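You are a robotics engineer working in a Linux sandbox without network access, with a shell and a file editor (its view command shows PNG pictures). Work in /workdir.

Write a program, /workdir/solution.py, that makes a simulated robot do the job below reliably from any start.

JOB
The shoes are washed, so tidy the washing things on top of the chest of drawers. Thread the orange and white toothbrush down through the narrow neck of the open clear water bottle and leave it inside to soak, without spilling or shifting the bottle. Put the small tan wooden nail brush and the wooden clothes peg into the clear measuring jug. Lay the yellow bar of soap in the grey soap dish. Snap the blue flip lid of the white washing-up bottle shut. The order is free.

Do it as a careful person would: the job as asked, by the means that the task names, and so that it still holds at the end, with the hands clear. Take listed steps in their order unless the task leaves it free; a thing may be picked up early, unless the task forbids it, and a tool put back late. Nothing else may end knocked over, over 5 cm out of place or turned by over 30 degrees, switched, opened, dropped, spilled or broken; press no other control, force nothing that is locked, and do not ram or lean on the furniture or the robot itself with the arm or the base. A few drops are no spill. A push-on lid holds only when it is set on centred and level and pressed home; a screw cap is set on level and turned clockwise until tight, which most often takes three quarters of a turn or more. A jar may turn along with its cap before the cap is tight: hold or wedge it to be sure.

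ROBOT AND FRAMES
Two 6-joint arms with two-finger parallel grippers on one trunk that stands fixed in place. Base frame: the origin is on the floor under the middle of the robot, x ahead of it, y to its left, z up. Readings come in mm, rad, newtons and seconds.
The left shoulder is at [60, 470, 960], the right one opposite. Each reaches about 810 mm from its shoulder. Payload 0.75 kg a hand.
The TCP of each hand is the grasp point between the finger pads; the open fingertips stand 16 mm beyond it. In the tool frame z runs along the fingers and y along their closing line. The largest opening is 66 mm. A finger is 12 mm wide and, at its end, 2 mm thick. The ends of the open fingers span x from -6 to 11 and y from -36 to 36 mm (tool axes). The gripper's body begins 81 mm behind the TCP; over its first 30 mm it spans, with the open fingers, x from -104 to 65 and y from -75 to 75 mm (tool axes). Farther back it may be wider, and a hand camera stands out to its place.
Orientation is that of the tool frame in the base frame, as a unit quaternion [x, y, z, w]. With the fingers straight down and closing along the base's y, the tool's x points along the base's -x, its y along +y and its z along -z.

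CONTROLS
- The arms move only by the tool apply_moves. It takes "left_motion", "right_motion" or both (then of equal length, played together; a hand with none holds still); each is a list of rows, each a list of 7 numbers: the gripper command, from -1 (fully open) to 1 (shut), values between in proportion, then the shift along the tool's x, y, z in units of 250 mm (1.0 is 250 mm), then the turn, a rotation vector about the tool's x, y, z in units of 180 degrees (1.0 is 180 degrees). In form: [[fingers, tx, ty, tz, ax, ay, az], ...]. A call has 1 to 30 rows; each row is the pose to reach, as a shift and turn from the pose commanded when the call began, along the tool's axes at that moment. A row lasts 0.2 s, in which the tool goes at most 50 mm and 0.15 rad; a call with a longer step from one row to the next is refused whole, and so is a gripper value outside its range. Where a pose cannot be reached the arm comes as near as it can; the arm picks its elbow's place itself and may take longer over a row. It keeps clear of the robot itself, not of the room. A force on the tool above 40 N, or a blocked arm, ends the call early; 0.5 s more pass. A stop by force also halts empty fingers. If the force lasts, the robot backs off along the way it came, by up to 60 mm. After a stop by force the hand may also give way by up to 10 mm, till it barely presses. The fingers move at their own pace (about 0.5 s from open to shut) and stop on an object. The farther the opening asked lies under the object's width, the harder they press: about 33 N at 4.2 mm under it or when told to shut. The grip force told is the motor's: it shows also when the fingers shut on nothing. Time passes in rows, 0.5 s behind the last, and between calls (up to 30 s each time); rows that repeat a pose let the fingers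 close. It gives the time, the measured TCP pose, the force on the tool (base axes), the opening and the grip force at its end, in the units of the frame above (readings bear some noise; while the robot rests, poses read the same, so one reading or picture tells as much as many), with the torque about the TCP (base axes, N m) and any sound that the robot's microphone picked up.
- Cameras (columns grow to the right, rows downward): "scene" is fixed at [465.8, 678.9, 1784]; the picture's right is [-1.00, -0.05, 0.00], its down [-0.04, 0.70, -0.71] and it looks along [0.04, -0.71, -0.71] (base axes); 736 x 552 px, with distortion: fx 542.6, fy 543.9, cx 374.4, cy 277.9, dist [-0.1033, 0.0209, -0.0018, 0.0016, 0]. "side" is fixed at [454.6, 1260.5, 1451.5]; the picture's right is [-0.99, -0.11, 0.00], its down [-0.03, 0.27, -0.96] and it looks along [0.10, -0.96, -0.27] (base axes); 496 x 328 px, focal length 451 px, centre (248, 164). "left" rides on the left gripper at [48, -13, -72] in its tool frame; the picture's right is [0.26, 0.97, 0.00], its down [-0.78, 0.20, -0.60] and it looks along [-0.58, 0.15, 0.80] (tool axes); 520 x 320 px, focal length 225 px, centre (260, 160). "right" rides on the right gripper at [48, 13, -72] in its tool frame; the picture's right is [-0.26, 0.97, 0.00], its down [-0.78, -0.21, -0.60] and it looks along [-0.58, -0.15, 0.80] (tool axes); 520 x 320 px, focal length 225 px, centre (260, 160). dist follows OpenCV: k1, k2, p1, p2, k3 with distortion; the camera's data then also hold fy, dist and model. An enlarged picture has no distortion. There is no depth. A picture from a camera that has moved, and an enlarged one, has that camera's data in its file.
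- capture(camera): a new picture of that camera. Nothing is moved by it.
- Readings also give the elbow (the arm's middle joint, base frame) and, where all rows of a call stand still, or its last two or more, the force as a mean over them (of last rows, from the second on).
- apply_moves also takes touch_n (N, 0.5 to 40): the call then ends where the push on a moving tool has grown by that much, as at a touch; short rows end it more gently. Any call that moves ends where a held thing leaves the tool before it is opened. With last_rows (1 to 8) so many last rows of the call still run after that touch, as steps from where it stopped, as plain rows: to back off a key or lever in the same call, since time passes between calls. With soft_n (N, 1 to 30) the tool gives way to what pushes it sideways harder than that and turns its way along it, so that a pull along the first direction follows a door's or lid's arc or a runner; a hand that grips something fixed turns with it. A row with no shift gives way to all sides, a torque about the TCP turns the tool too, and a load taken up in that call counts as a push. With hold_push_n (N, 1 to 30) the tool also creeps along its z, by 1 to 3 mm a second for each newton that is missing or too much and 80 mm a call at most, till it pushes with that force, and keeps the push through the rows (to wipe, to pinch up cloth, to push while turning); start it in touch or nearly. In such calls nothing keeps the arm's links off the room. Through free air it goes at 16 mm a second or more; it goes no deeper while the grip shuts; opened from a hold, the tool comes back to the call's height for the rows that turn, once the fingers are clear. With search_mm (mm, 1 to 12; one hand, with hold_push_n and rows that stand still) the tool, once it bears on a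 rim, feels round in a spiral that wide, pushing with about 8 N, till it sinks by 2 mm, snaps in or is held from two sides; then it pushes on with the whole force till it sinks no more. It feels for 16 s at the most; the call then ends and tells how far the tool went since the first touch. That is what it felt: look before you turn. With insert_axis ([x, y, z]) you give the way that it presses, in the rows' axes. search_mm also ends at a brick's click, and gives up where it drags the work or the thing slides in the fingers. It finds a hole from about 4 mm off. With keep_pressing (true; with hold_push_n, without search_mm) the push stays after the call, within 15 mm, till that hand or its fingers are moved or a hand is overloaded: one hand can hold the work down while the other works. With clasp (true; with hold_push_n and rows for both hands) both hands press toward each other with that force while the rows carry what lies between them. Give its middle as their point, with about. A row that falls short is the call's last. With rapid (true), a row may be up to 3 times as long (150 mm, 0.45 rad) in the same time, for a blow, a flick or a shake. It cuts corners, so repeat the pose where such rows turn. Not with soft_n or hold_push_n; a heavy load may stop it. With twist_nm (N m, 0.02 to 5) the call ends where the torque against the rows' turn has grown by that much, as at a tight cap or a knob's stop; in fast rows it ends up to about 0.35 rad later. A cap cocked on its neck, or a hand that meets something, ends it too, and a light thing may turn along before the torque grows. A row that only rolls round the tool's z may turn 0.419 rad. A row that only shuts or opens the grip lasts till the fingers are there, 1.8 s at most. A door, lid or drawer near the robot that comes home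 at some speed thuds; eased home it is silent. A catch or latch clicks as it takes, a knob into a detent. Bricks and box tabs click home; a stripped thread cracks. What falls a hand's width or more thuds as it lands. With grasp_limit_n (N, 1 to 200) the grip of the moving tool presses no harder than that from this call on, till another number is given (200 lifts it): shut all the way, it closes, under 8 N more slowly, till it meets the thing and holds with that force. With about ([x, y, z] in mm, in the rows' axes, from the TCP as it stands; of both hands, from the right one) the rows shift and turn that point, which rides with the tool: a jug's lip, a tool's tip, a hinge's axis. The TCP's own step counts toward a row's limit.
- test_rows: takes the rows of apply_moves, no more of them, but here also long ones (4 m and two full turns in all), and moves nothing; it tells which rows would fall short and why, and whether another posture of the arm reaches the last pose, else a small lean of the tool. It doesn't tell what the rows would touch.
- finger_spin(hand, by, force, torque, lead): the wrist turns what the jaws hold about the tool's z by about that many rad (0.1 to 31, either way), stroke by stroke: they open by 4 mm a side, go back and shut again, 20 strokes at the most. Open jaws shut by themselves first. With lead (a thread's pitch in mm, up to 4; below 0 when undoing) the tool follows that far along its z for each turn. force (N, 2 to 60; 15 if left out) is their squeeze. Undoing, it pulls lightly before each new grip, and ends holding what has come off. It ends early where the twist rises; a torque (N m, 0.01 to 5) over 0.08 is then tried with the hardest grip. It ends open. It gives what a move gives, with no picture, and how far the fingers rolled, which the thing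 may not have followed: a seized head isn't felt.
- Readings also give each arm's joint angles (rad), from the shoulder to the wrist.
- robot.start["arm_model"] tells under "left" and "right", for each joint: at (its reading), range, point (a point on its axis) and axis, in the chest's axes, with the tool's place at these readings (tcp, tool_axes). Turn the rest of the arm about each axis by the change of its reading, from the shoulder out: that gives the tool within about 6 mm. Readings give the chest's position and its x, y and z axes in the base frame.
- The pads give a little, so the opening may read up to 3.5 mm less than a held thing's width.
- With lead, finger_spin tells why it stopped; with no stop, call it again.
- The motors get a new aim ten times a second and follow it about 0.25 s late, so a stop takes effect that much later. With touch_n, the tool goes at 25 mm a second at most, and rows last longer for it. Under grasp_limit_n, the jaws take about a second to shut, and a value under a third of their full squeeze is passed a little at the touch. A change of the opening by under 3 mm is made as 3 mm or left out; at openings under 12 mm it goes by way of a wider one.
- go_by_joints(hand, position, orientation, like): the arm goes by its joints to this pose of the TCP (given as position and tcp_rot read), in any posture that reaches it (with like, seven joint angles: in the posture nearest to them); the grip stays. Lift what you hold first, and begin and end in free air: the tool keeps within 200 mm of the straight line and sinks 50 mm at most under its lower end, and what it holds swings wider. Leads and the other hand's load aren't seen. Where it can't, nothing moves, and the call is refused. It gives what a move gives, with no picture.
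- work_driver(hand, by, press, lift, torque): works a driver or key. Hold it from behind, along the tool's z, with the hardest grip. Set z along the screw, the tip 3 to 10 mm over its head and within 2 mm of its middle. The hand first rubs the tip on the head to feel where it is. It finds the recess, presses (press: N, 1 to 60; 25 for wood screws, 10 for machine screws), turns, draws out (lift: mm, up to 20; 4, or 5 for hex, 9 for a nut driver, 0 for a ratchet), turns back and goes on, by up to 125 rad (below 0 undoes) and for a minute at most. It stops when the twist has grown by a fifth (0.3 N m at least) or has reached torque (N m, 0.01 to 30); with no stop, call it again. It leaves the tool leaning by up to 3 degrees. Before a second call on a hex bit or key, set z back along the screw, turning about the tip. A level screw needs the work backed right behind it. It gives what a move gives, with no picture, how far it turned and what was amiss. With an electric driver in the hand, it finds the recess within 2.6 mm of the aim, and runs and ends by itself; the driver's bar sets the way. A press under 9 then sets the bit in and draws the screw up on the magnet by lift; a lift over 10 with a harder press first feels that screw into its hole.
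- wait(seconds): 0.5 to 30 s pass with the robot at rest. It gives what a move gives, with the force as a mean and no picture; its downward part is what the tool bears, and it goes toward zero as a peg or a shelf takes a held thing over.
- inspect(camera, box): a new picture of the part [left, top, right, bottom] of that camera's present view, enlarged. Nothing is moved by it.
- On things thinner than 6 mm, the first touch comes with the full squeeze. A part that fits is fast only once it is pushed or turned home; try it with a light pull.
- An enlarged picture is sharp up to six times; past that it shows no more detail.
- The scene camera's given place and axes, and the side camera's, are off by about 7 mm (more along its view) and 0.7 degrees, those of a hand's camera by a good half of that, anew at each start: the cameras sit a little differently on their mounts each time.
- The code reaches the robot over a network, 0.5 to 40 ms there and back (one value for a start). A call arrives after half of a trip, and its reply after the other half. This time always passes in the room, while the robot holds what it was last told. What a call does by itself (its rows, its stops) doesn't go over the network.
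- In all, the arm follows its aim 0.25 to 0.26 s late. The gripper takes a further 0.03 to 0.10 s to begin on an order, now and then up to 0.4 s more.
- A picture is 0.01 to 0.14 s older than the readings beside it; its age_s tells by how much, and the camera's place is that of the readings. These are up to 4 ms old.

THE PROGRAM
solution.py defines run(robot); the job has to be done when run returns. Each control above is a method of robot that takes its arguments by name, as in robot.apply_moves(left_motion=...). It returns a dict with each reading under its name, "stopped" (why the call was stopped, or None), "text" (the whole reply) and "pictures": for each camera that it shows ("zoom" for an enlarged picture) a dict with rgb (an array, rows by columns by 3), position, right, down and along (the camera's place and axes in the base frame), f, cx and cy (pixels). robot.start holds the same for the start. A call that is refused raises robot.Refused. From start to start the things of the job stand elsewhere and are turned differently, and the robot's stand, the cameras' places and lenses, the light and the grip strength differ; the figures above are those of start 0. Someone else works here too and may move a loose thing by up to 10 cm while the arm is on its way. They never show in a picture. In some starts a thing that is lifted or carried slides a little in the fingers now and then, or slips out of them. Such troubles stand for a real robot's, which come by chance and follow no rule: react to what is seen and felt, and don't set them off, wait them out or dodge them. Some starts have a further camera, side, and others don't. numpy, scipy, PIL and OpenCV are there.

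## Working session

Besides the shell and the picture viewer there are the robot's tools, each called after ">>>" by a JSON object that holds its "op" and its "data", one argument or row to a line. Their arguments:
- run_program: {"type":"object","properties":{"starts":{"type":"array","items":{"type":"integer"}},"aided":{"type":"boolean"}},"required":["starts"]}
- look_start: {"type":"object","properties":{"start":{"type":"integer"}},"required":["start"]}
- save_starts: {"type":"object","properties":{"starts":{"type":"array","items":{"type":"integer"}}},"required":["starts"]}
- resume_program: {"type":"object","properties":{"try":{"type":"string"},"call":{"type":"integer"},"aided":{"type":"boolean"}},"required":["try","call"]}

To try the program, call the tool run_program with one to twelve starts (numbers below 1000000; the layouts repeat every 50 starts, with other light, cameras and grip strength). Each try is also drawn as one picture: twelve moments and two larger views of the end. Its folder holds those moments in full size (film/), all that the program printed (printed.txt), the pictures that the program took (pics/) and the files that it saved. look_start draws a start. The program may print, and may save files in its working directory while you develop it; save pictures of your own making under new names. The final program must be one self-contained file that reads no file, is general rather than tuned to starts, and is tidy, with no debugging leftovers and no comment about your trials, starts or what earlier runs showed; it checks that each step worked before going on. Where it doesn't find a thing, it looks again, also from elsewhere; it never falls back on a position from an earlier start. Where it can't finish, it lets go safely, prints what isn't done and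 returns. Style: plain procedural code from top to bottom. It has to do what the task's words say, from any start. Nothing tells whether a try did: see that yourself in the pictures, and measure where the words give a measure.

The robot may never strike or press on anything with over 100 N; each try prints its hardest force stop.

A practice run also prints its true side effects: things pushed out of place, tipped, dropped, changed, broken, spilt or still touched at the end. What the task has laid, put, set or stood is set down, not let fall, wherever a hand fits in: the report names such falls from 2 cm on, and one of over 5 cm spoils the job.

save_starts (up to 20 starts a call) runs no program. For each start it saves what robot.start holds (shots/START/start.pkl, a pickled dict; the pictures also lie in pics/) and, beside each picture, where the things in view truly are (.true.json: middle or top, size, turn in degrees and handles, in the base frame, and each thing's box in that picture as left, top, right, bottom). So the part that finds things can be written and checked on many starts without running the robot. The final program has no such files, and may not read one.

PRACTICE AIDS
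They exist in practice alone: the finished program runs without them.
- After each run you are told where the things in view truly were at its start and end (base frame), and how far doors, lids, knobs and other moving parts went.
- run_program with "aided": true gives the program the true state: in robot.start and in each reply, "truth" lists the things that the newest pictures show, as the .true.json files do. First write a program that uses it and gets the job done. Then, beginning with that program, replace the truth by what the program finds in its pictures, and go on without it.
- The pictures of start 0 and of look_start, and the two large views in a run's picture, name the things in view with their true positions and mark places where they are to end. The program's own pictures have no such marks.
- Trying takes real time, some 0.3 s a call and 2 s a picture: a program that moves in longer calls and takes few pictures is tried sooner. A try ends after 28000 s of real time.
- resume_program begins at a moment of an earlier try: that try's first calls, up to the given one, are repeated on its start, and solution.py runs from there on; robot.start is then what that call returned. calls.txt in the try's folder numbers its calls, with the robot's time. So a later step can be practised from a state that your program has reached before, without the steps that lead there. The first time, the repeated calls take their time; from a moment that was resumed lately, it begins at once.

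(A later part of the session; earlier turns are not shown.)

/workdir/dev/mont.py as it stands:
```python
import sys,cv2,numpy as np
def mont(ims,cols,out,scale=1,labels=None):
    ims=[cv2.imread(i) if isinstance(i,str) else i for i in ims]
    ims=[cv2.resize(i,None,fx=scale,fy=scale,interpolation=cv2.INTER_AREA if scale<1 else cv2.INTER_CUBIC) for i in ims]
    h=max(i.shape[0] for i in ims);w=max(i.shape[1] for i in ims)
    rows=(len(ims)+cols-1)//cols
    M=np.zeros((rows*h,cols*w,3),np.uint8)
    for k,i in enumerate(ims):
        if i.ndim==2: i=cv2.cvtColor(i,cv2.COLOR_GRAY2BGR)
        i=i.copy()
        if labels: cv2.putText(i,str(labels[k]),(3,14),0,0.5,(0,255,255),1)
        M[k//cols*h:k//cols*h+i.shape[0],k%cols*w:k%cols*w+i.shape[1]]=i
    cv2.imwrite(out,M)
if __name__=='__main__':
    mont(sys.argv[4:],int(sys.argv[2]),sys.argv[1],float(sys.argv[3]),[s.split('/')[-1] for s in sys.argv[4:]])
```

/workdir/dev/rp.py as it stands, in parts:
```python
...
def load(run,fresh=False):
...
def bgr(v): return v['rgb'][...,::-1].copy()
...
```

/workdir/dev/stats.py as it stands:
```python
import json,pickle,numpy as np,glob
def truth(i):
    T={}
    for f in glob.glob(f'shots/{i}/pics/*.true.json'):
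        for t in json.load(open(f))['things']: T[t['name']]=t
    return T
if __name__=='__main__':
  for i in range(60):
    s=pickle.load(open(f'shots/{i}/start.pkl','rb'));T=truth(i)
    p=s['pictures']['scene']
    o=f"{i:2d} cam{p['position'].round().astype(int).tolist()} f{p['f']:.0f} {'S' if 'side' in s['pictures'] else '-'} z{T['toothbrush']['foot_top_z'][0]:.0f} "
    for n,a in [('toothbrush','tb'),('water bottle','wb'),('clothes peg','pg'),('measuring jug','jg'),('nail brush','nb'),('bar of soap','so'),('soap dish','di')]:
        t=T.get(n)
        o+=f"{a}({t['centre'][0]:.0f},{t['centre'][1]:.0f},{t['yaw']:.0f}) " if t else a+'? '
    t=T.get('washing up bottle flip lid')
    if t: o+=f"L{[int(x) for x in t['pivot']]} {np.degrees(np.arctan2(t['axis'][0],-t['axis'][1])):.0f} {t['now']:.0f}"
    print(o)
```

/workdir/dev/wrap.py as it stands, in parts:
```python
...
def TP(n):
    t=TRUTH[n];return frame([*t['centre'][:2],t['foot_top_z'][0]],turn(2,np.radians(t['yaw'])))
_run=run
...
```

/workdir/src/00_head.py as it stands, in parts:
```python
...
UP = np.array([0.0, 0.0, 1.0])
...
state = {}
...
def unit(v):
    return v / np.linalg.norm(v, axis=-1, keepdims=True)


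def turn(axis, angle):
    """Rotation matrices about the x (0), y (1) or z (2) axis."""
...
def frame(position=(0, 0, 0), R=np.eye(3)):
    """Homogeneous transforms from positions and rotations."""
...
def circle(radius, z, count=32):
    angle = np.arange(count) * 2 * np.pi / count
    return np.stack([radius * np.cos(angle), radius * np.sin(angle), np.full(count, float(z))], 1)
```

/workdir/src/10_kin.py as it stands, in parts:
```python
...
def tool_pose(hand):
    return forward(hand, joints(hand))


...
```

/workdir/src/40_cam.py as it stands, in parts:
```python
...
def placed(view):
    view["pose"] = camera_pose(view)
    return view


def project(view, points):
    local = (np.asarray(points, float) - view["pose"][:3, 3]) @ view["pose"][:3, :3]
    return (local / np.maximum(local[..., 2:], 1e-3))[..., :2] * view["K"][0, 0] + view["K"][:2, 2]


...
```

View /workdir/v/a.png

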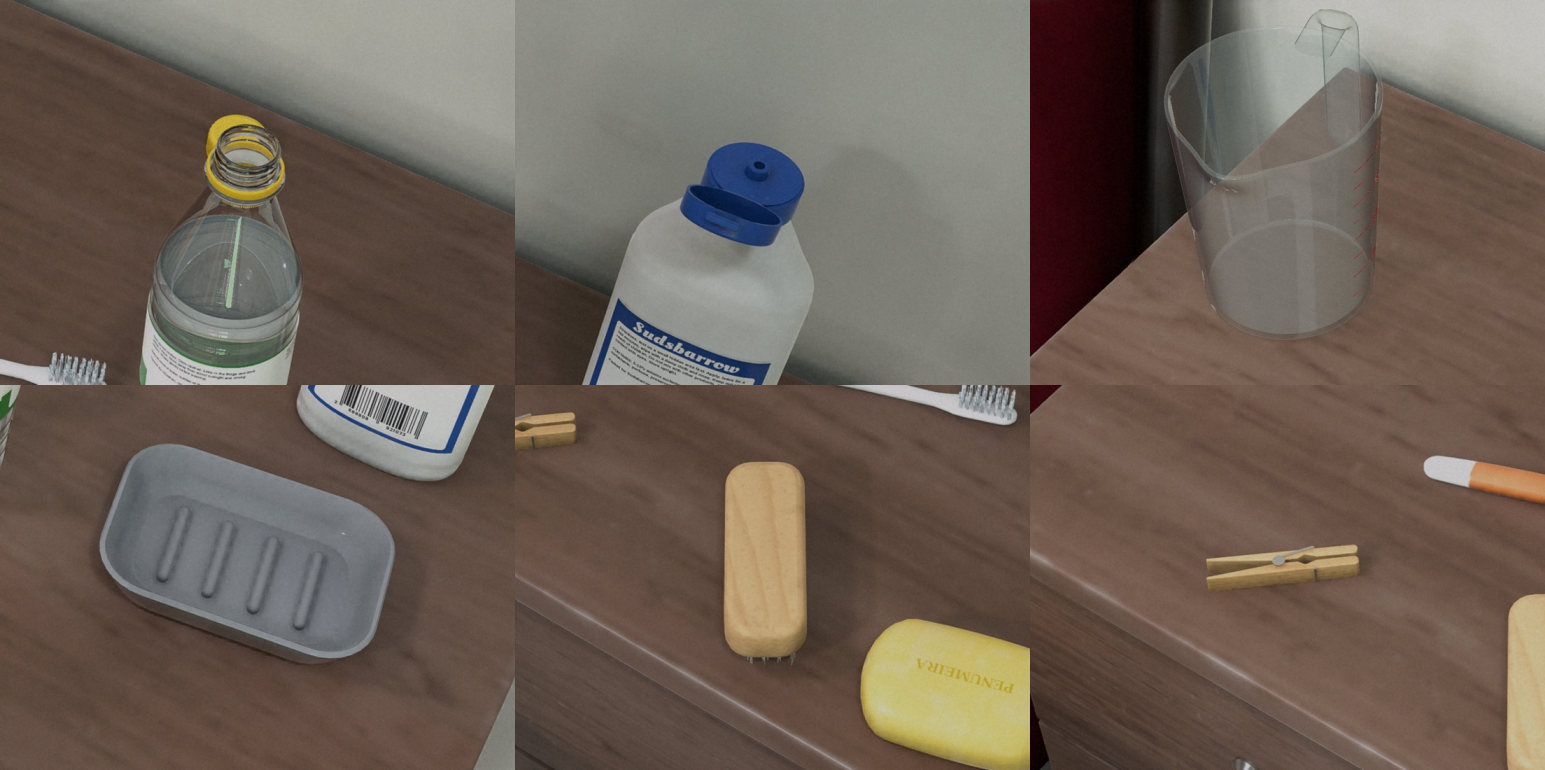

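View /workdir/v/b.png

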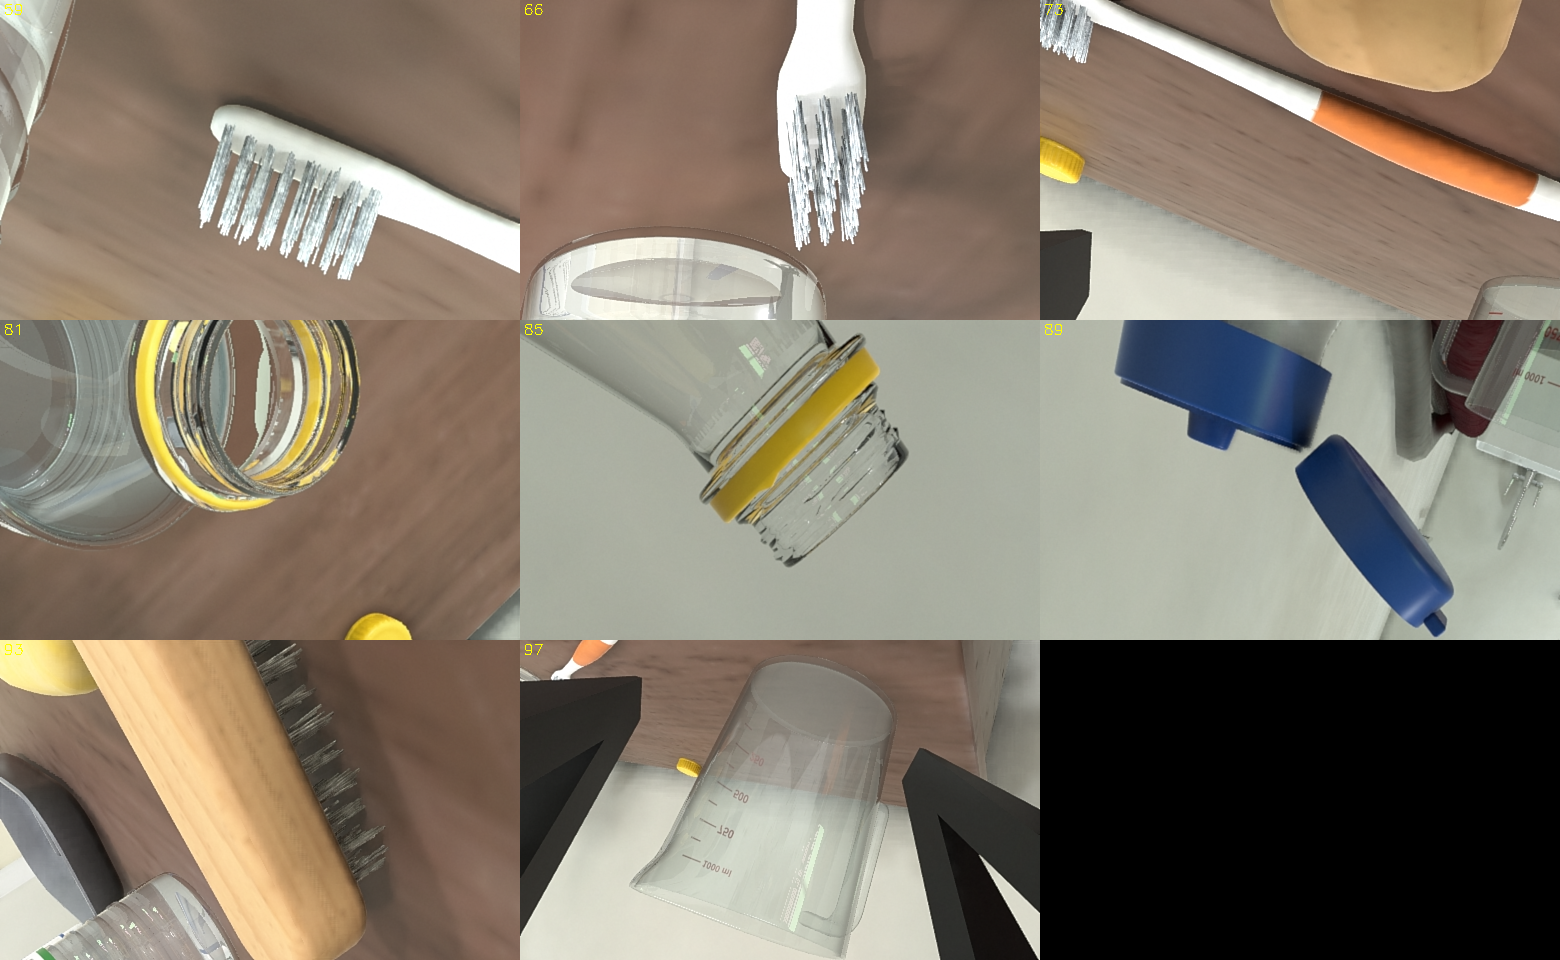

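```bash
cd /workdir && cat >> dev/rp.py <<'E'
def plane(v,o,a,b,ar,br,s,step=10,lab=20):
    "view rectified onto the plane o + a*u + b*w (w up), with a mm grid"
    U,W=np.meshgrid(np.arange(ar[0],ar[1],1/s),np.arange(br[1],br[0],-1/s))
    px=project(v,o+U[...,None]*a+W[...,None]*b).astype(np.float32)
    im=cv2.remap(bgr(v),px[...,0],px[...,1],cv2.INTER_LINEAR)
    for u in range(-(-ar[0]//step)*step,ar[1],step):
        for w in range(-(-br[0]//step)*step,br[1],step):
            x,y=int((u-ar[0])*s),int((br[1]-w)*s);cv2.circle(im,(x,y),1,(0,255,0) if u and w else (0,0,255),-1)
            if u%lab==0: cv2.putText(im,str(u),(x-8,im.shape[0]-3),0,.35,(0,255,255))
            if w%lab==0: cv2.putText(im,str(w),(1,y+3),0,.35,(0,255,255))
    return im
def tp(v,n):
    t=v['truth'][n];return frame([*t['centre'][:2],t['foot_top_z'][0]],turn(2,np.radians(t['yaw'])))
E
cat > /tmp/t.py <<'E'
import sys;sys.path.insert(0,'/workdir/dev')
from rp import *
V={v['n']:v for v in load('008_start35')}
state['errors'],state['wood']=pickle.load(open('/tmp/err.pkl','rb'))
for v in V.values():placed(v)
def facing(v,o): return unit(np.cross(o-v['pose'][:3,3],UP))
ims=[]
T=tp(V[59],'toothbrush');ims.append(plane(V[59],T[:3,3],T[:3,0],UP,(45,105),(-10,30),9,5,10))
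T=tp(V[73],'toothbrush');ims.append(np.vstack([plane(V[73],T[:3,3],T[:3,0],UP,(-100,100),(-20,40),2.7),plane(V[48],T[:3,3]+5*UP,T[:3,0],T[:3,1],(-100,100),(-30,30),2.7)]))
T=tp(V[85],'water bottle');ims.append(plane(V[85],T[:3,3],facing(V[85],T[:3,3]),UP,(-30,30),(180,220),9,5,10))
ims.append(plane(V[81],T[:3,3]+213*UP,np.r_[1,0,0],np.r_[0,1,0],(-30,30),(-20,20),9,5,10))
pv=np.array(V[89]['truth']['washing up bottle flip lid']['pivot']);ims.append(plane(V[89],pv,np.r_[1,0,0],UP,(-50,50),(-30,35),5.4,5,10))
T=tp(V[93],'nail brush');s=np.sign((V[93]['pose'][:3,3]-T[:3,3])@T[:3,1]);ims.append(plane(V[93],T[:3,3]+s*16*T[:3,1],T[:3,0],UP,(-55,55),(-10,50),4.9,5,10))
T=tp(V[97],'measuring jug');ims.append(plane(V[97],T[:3,3],T[:3,0],UP,(-110,110),(-10,160),2.1))
ims.append(plane(V[43],T[:3,3]+145*UP,T[:3,0],T[:3,1],(-110,110),(-80,80),2.2))
T=tp(V[44],'soap dish');ims.append(plane(V[44],T[:3,3]+24*UP,T[:3,0],T[:3,1],(-80,80),(-55,55),3.2))
mont(ims,3,'v/a.png')
for k,t in V[97]['truth'].items():print(k,{a:b for a,b in t.items() if a not in('name','box')})
ims=[]
for n,(a,b) in ((50,(2,0)),(52,(2,1)),(54,(1,0))):
    G=V[n]['tool']['left'];v=dict(V[n]);v['rgb']=np.uint8(255*(v['rgb']/255)**.6)
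    ims.append(plane(v,G[:3,3]-(n==54)*90*G[:3,2],G[:3,a],G[:3,b],(-260,30) if n<54 else(-145,145),(-130,100),2.7))
mont(ims,2,'v/b.png')
E
python3 /tmp/t.py
```

```text
toothbrush {'centre': [494.0, 18.0, 868.0], 'size': [190.0, 15.0, 17.0], 'yaw': -73.0, 'tilt': 0, 'foot_top_z': [860.0, 877.0], 'handles': [[483.0, 54.0, 864.0]]}
water bottle {'centre': [510.0, -129.0, 966.0], 'size': [64.0, 64.0, 213.0], 'yaw': 160.0, 'tilt': 0, 'foot_top_z': [860.0, 1073.0]}
clothes peg {'centre': [376.0, 127.0, 865.0], 'size': [72.0, 12.0, 10.0], 'yaw': -50.0, 'tilt': 0, 'foot_top_z': [860.0, 870.0]}
measuring jug {'centre': [571.0, 214.0, 932.0], 'size': [173.0, 120.0, 145.0], 'yaw': 14.0, 'tilt': 0, 'foot_top_z': [860.0, 1005.0], 'handles': [[649.0, 233.0, 940.0]]}
nail brush {'centre': [376.0, -25.0, 877.0], 'size': [95.0, 36.0, 34.0], 'yaw': 34.0, 'tilt': 0, 'foot_top_z': [860.0, 894.0]}
washing up bottle flip lid {'centre': [600.0, -300.0, 1074.0], 'handles': [[584.0, -300.0, 1087.0]], 'moves': 'turns', 'axis': [0.0, -1.0, 0.0], 'pivot': [620.0, -300.0, 1067.0], 'now': 150.0, 'shut_open': [0.0, 150.0]}
bar of soap {'centre': [368.0, -132.0, 875.0], 'size': [87.0, 57.0, 30.0], 'yaw': 106.0, 'tilt': 0, 'foot_top_z': [860.0, 890.0]}
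soap dish {'centre': [527.0, -276.0, 872.0], 'size': [125.0, 90.0, 24.0], 'yaw': -81.0, 'tilt': 0, 'foot_top_z': [860.0, 884.0]}
washing up bottle {'centre': [640.0, -300.0, 963.0], 'size': [80.0, 46.0, 205.0], 'yaw': 90.0, 'tilt': 0, 'foot_top_z': [860.0, 1065.0]}
light switch rocker {'centre': [736.0, -480.0, 1243.0], 'handles': [[736.0, -480.0, 1223.0]], 'moves': 'turns', 'axis': [0.0, -1.0, 0.0], 'pivot': [737.0, -480.0, 1243.0], 'now': 7.0, 'shut_open': [-7.0, 7.0]}
top chest drawer {'centre': [464.0, -50.0, 733.0], 'handles': [[306.0, 125.0, 751.0], [306.0, -225.0, 751.0]], 'moves': 'slides', 'axis': [-1.0, 0.0, 0.0], 'now': 0.0, 'shut_open': [0.0, 313.0]}
lid {'centre': [700.0, -50.0, 866.0], 'size': [32.0, 32.0, 13.0], 'yaw': 90.0, 'tilt': 0, 'foot_top_z': [860.0, 873.0]}
second chest drawer {'centre': [464.0, -50.0, 555.0], 'handles': [[306.0, 125.0, 574.0], [306.0, -225.0, 574.0]], 'moves': 'slides', 'axis': [-1.0, 0.0, 0.0], 'now': 0.0, 'shut_open': [0.0, 313.0]}
```

View /workdir/v/a.png

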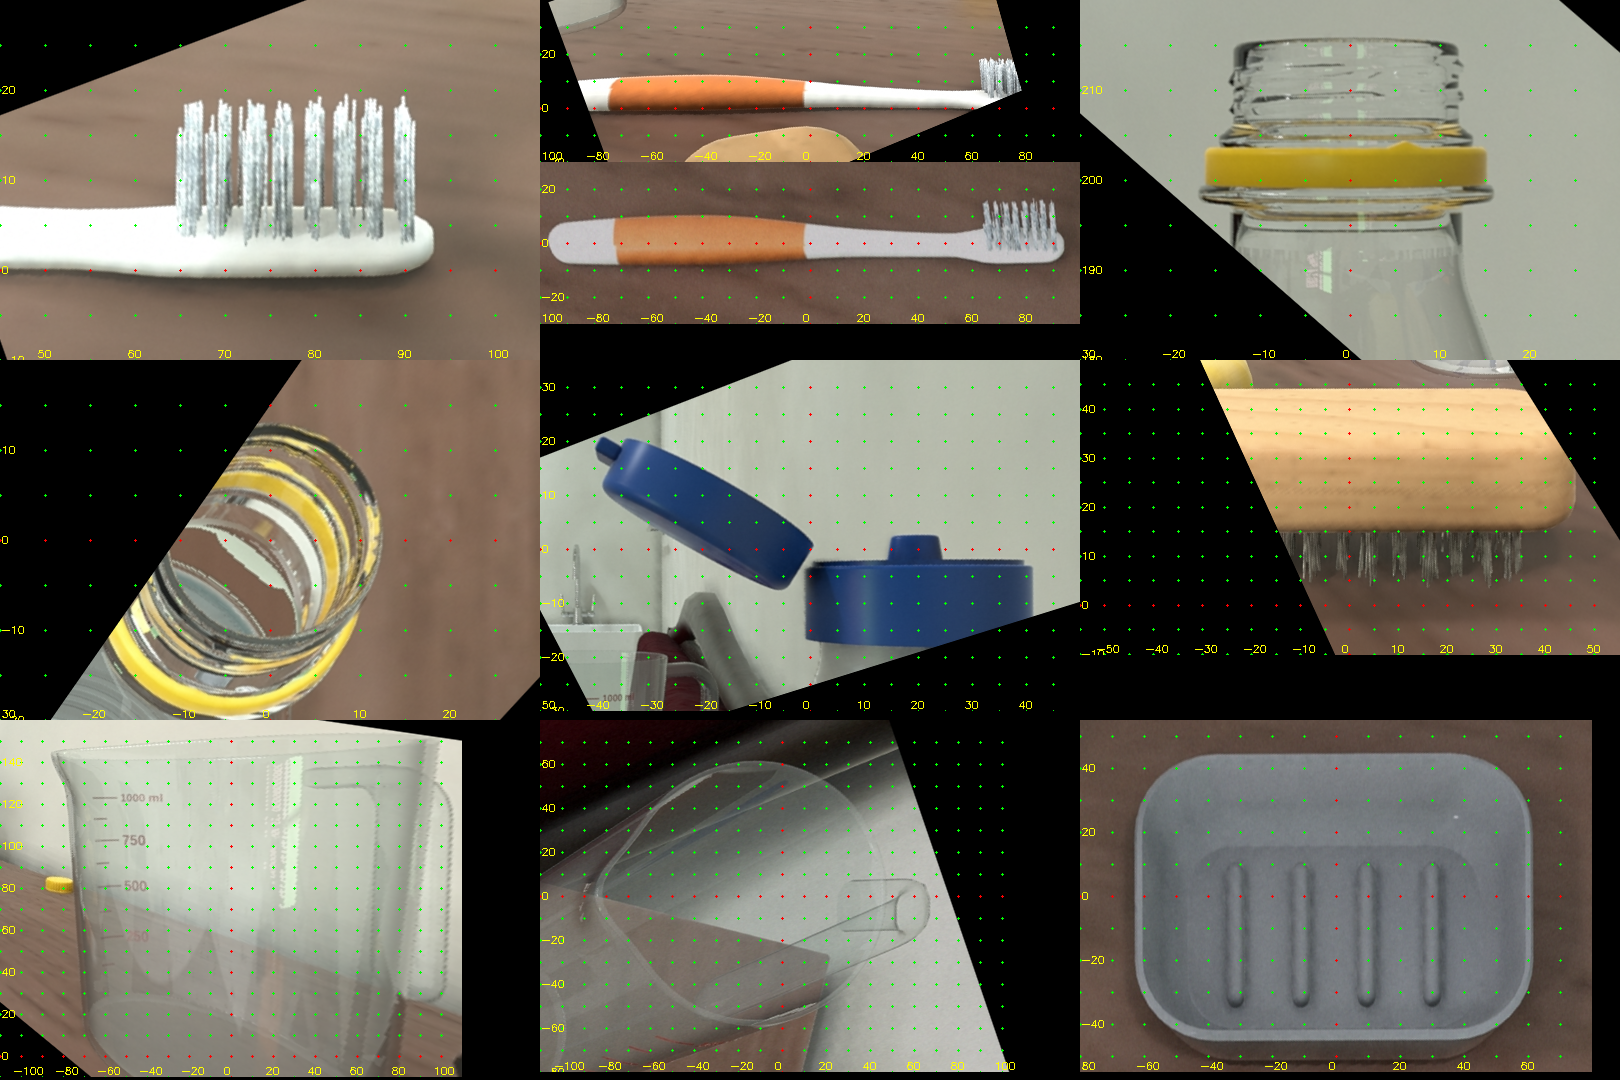

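View /workdir/v/b.png

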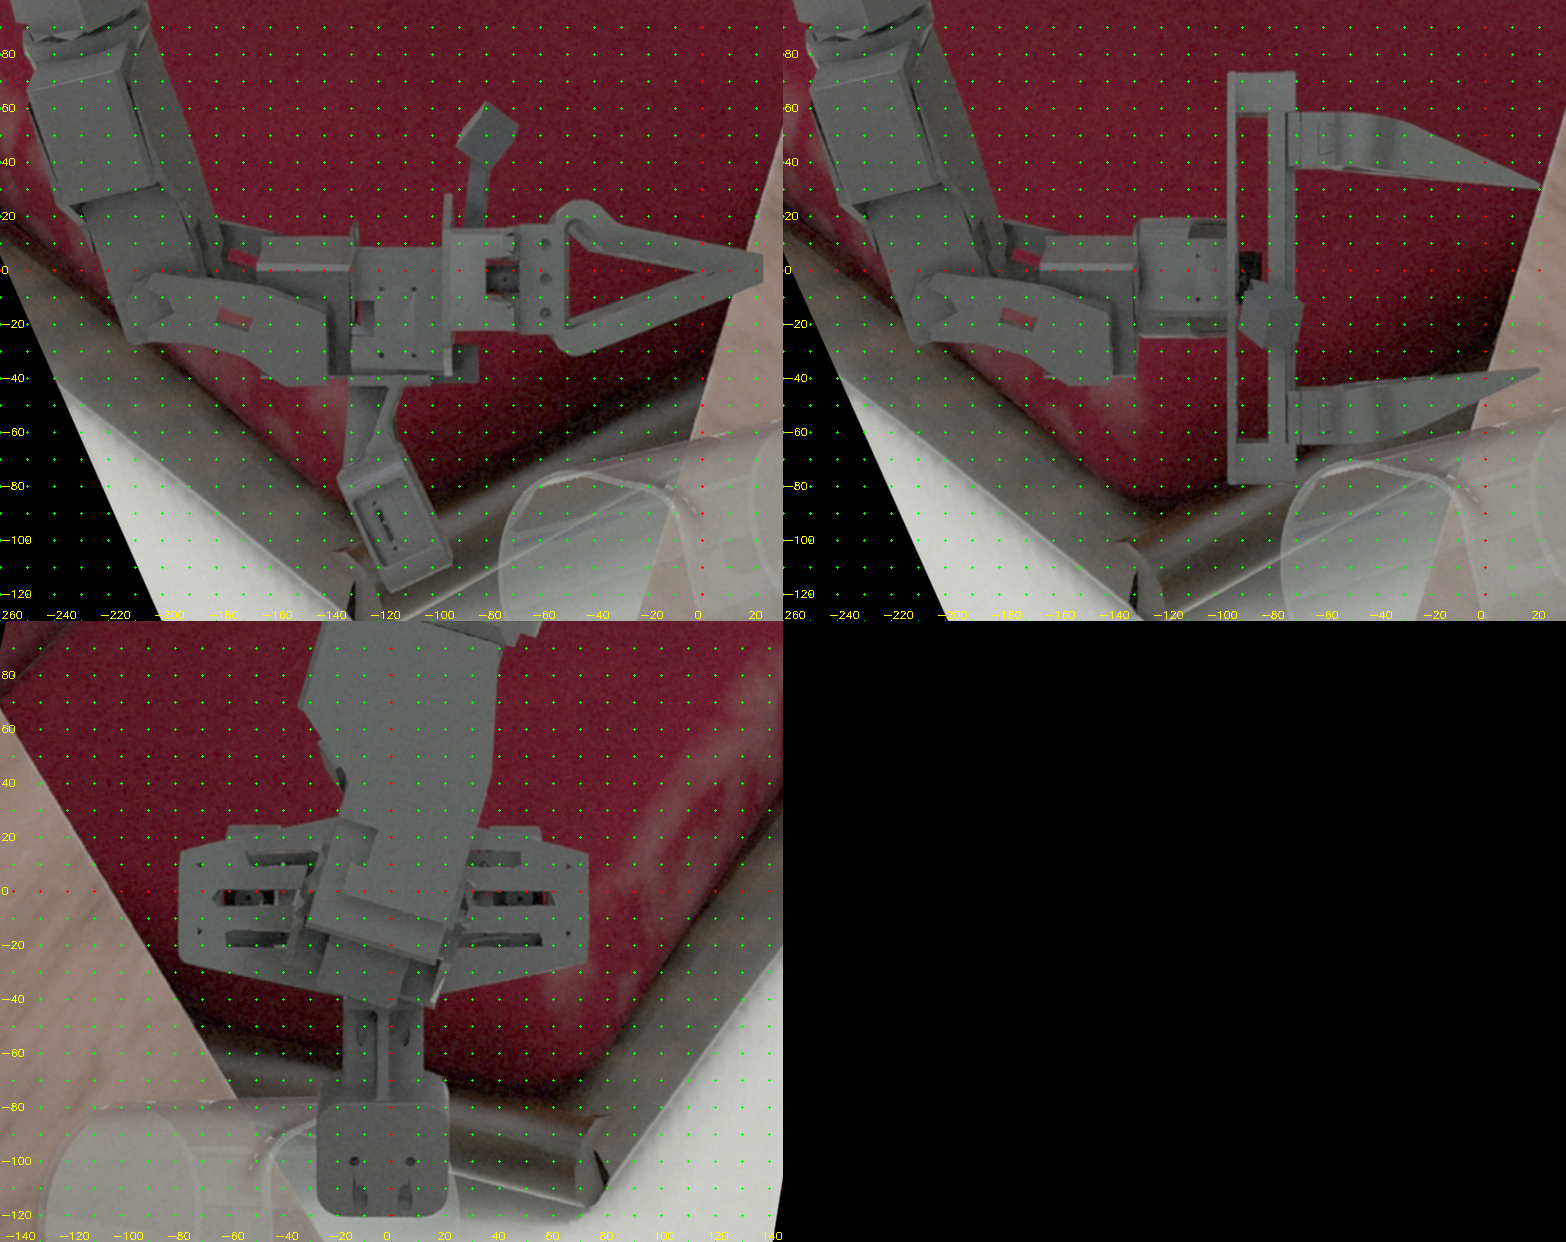

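```bash
cd /workdir && cat >> dev/rp.py <<'E'
def at(v):
    "set the state to the moment of a view"
    state['reading']=v['reading'];state['things']={k:x.copy() for k,x in v['things'].items()}
E
cat > /tmp/t.py <<'E'
import sys;sys.path.insert(0,'/workdir/dev')
from rp import *
V={v['n']:v for v in load('008_start35')}
state['errors'],state['wood']=pickle.load(open('/tmp/err.pkl','rb'))
for v in V.values():placed(v)
ims=[]
for n,(a,b) in ((50,(2,0)),(52,(2,1))):
    at(V[n]);G=tool_pose('left');v=dict(V[n]);v['rgb']=np.uint8(255*(v['rgb']/255)**.6)
    print((v['pose'][:3,3]-G[:3,3])@G[:3,:3])
    ims.append(plane(v,G[:3,3],G[:3,a],G[:3,b],(-100,30),(-80,80),4.5,5,10))
mont(ims,2,'v/b.png')
E
python3 /tmp/t.py
```

```text
[    5.8 -1072.3   -80.2]
[1071.7   -0.3  -75. ]
```

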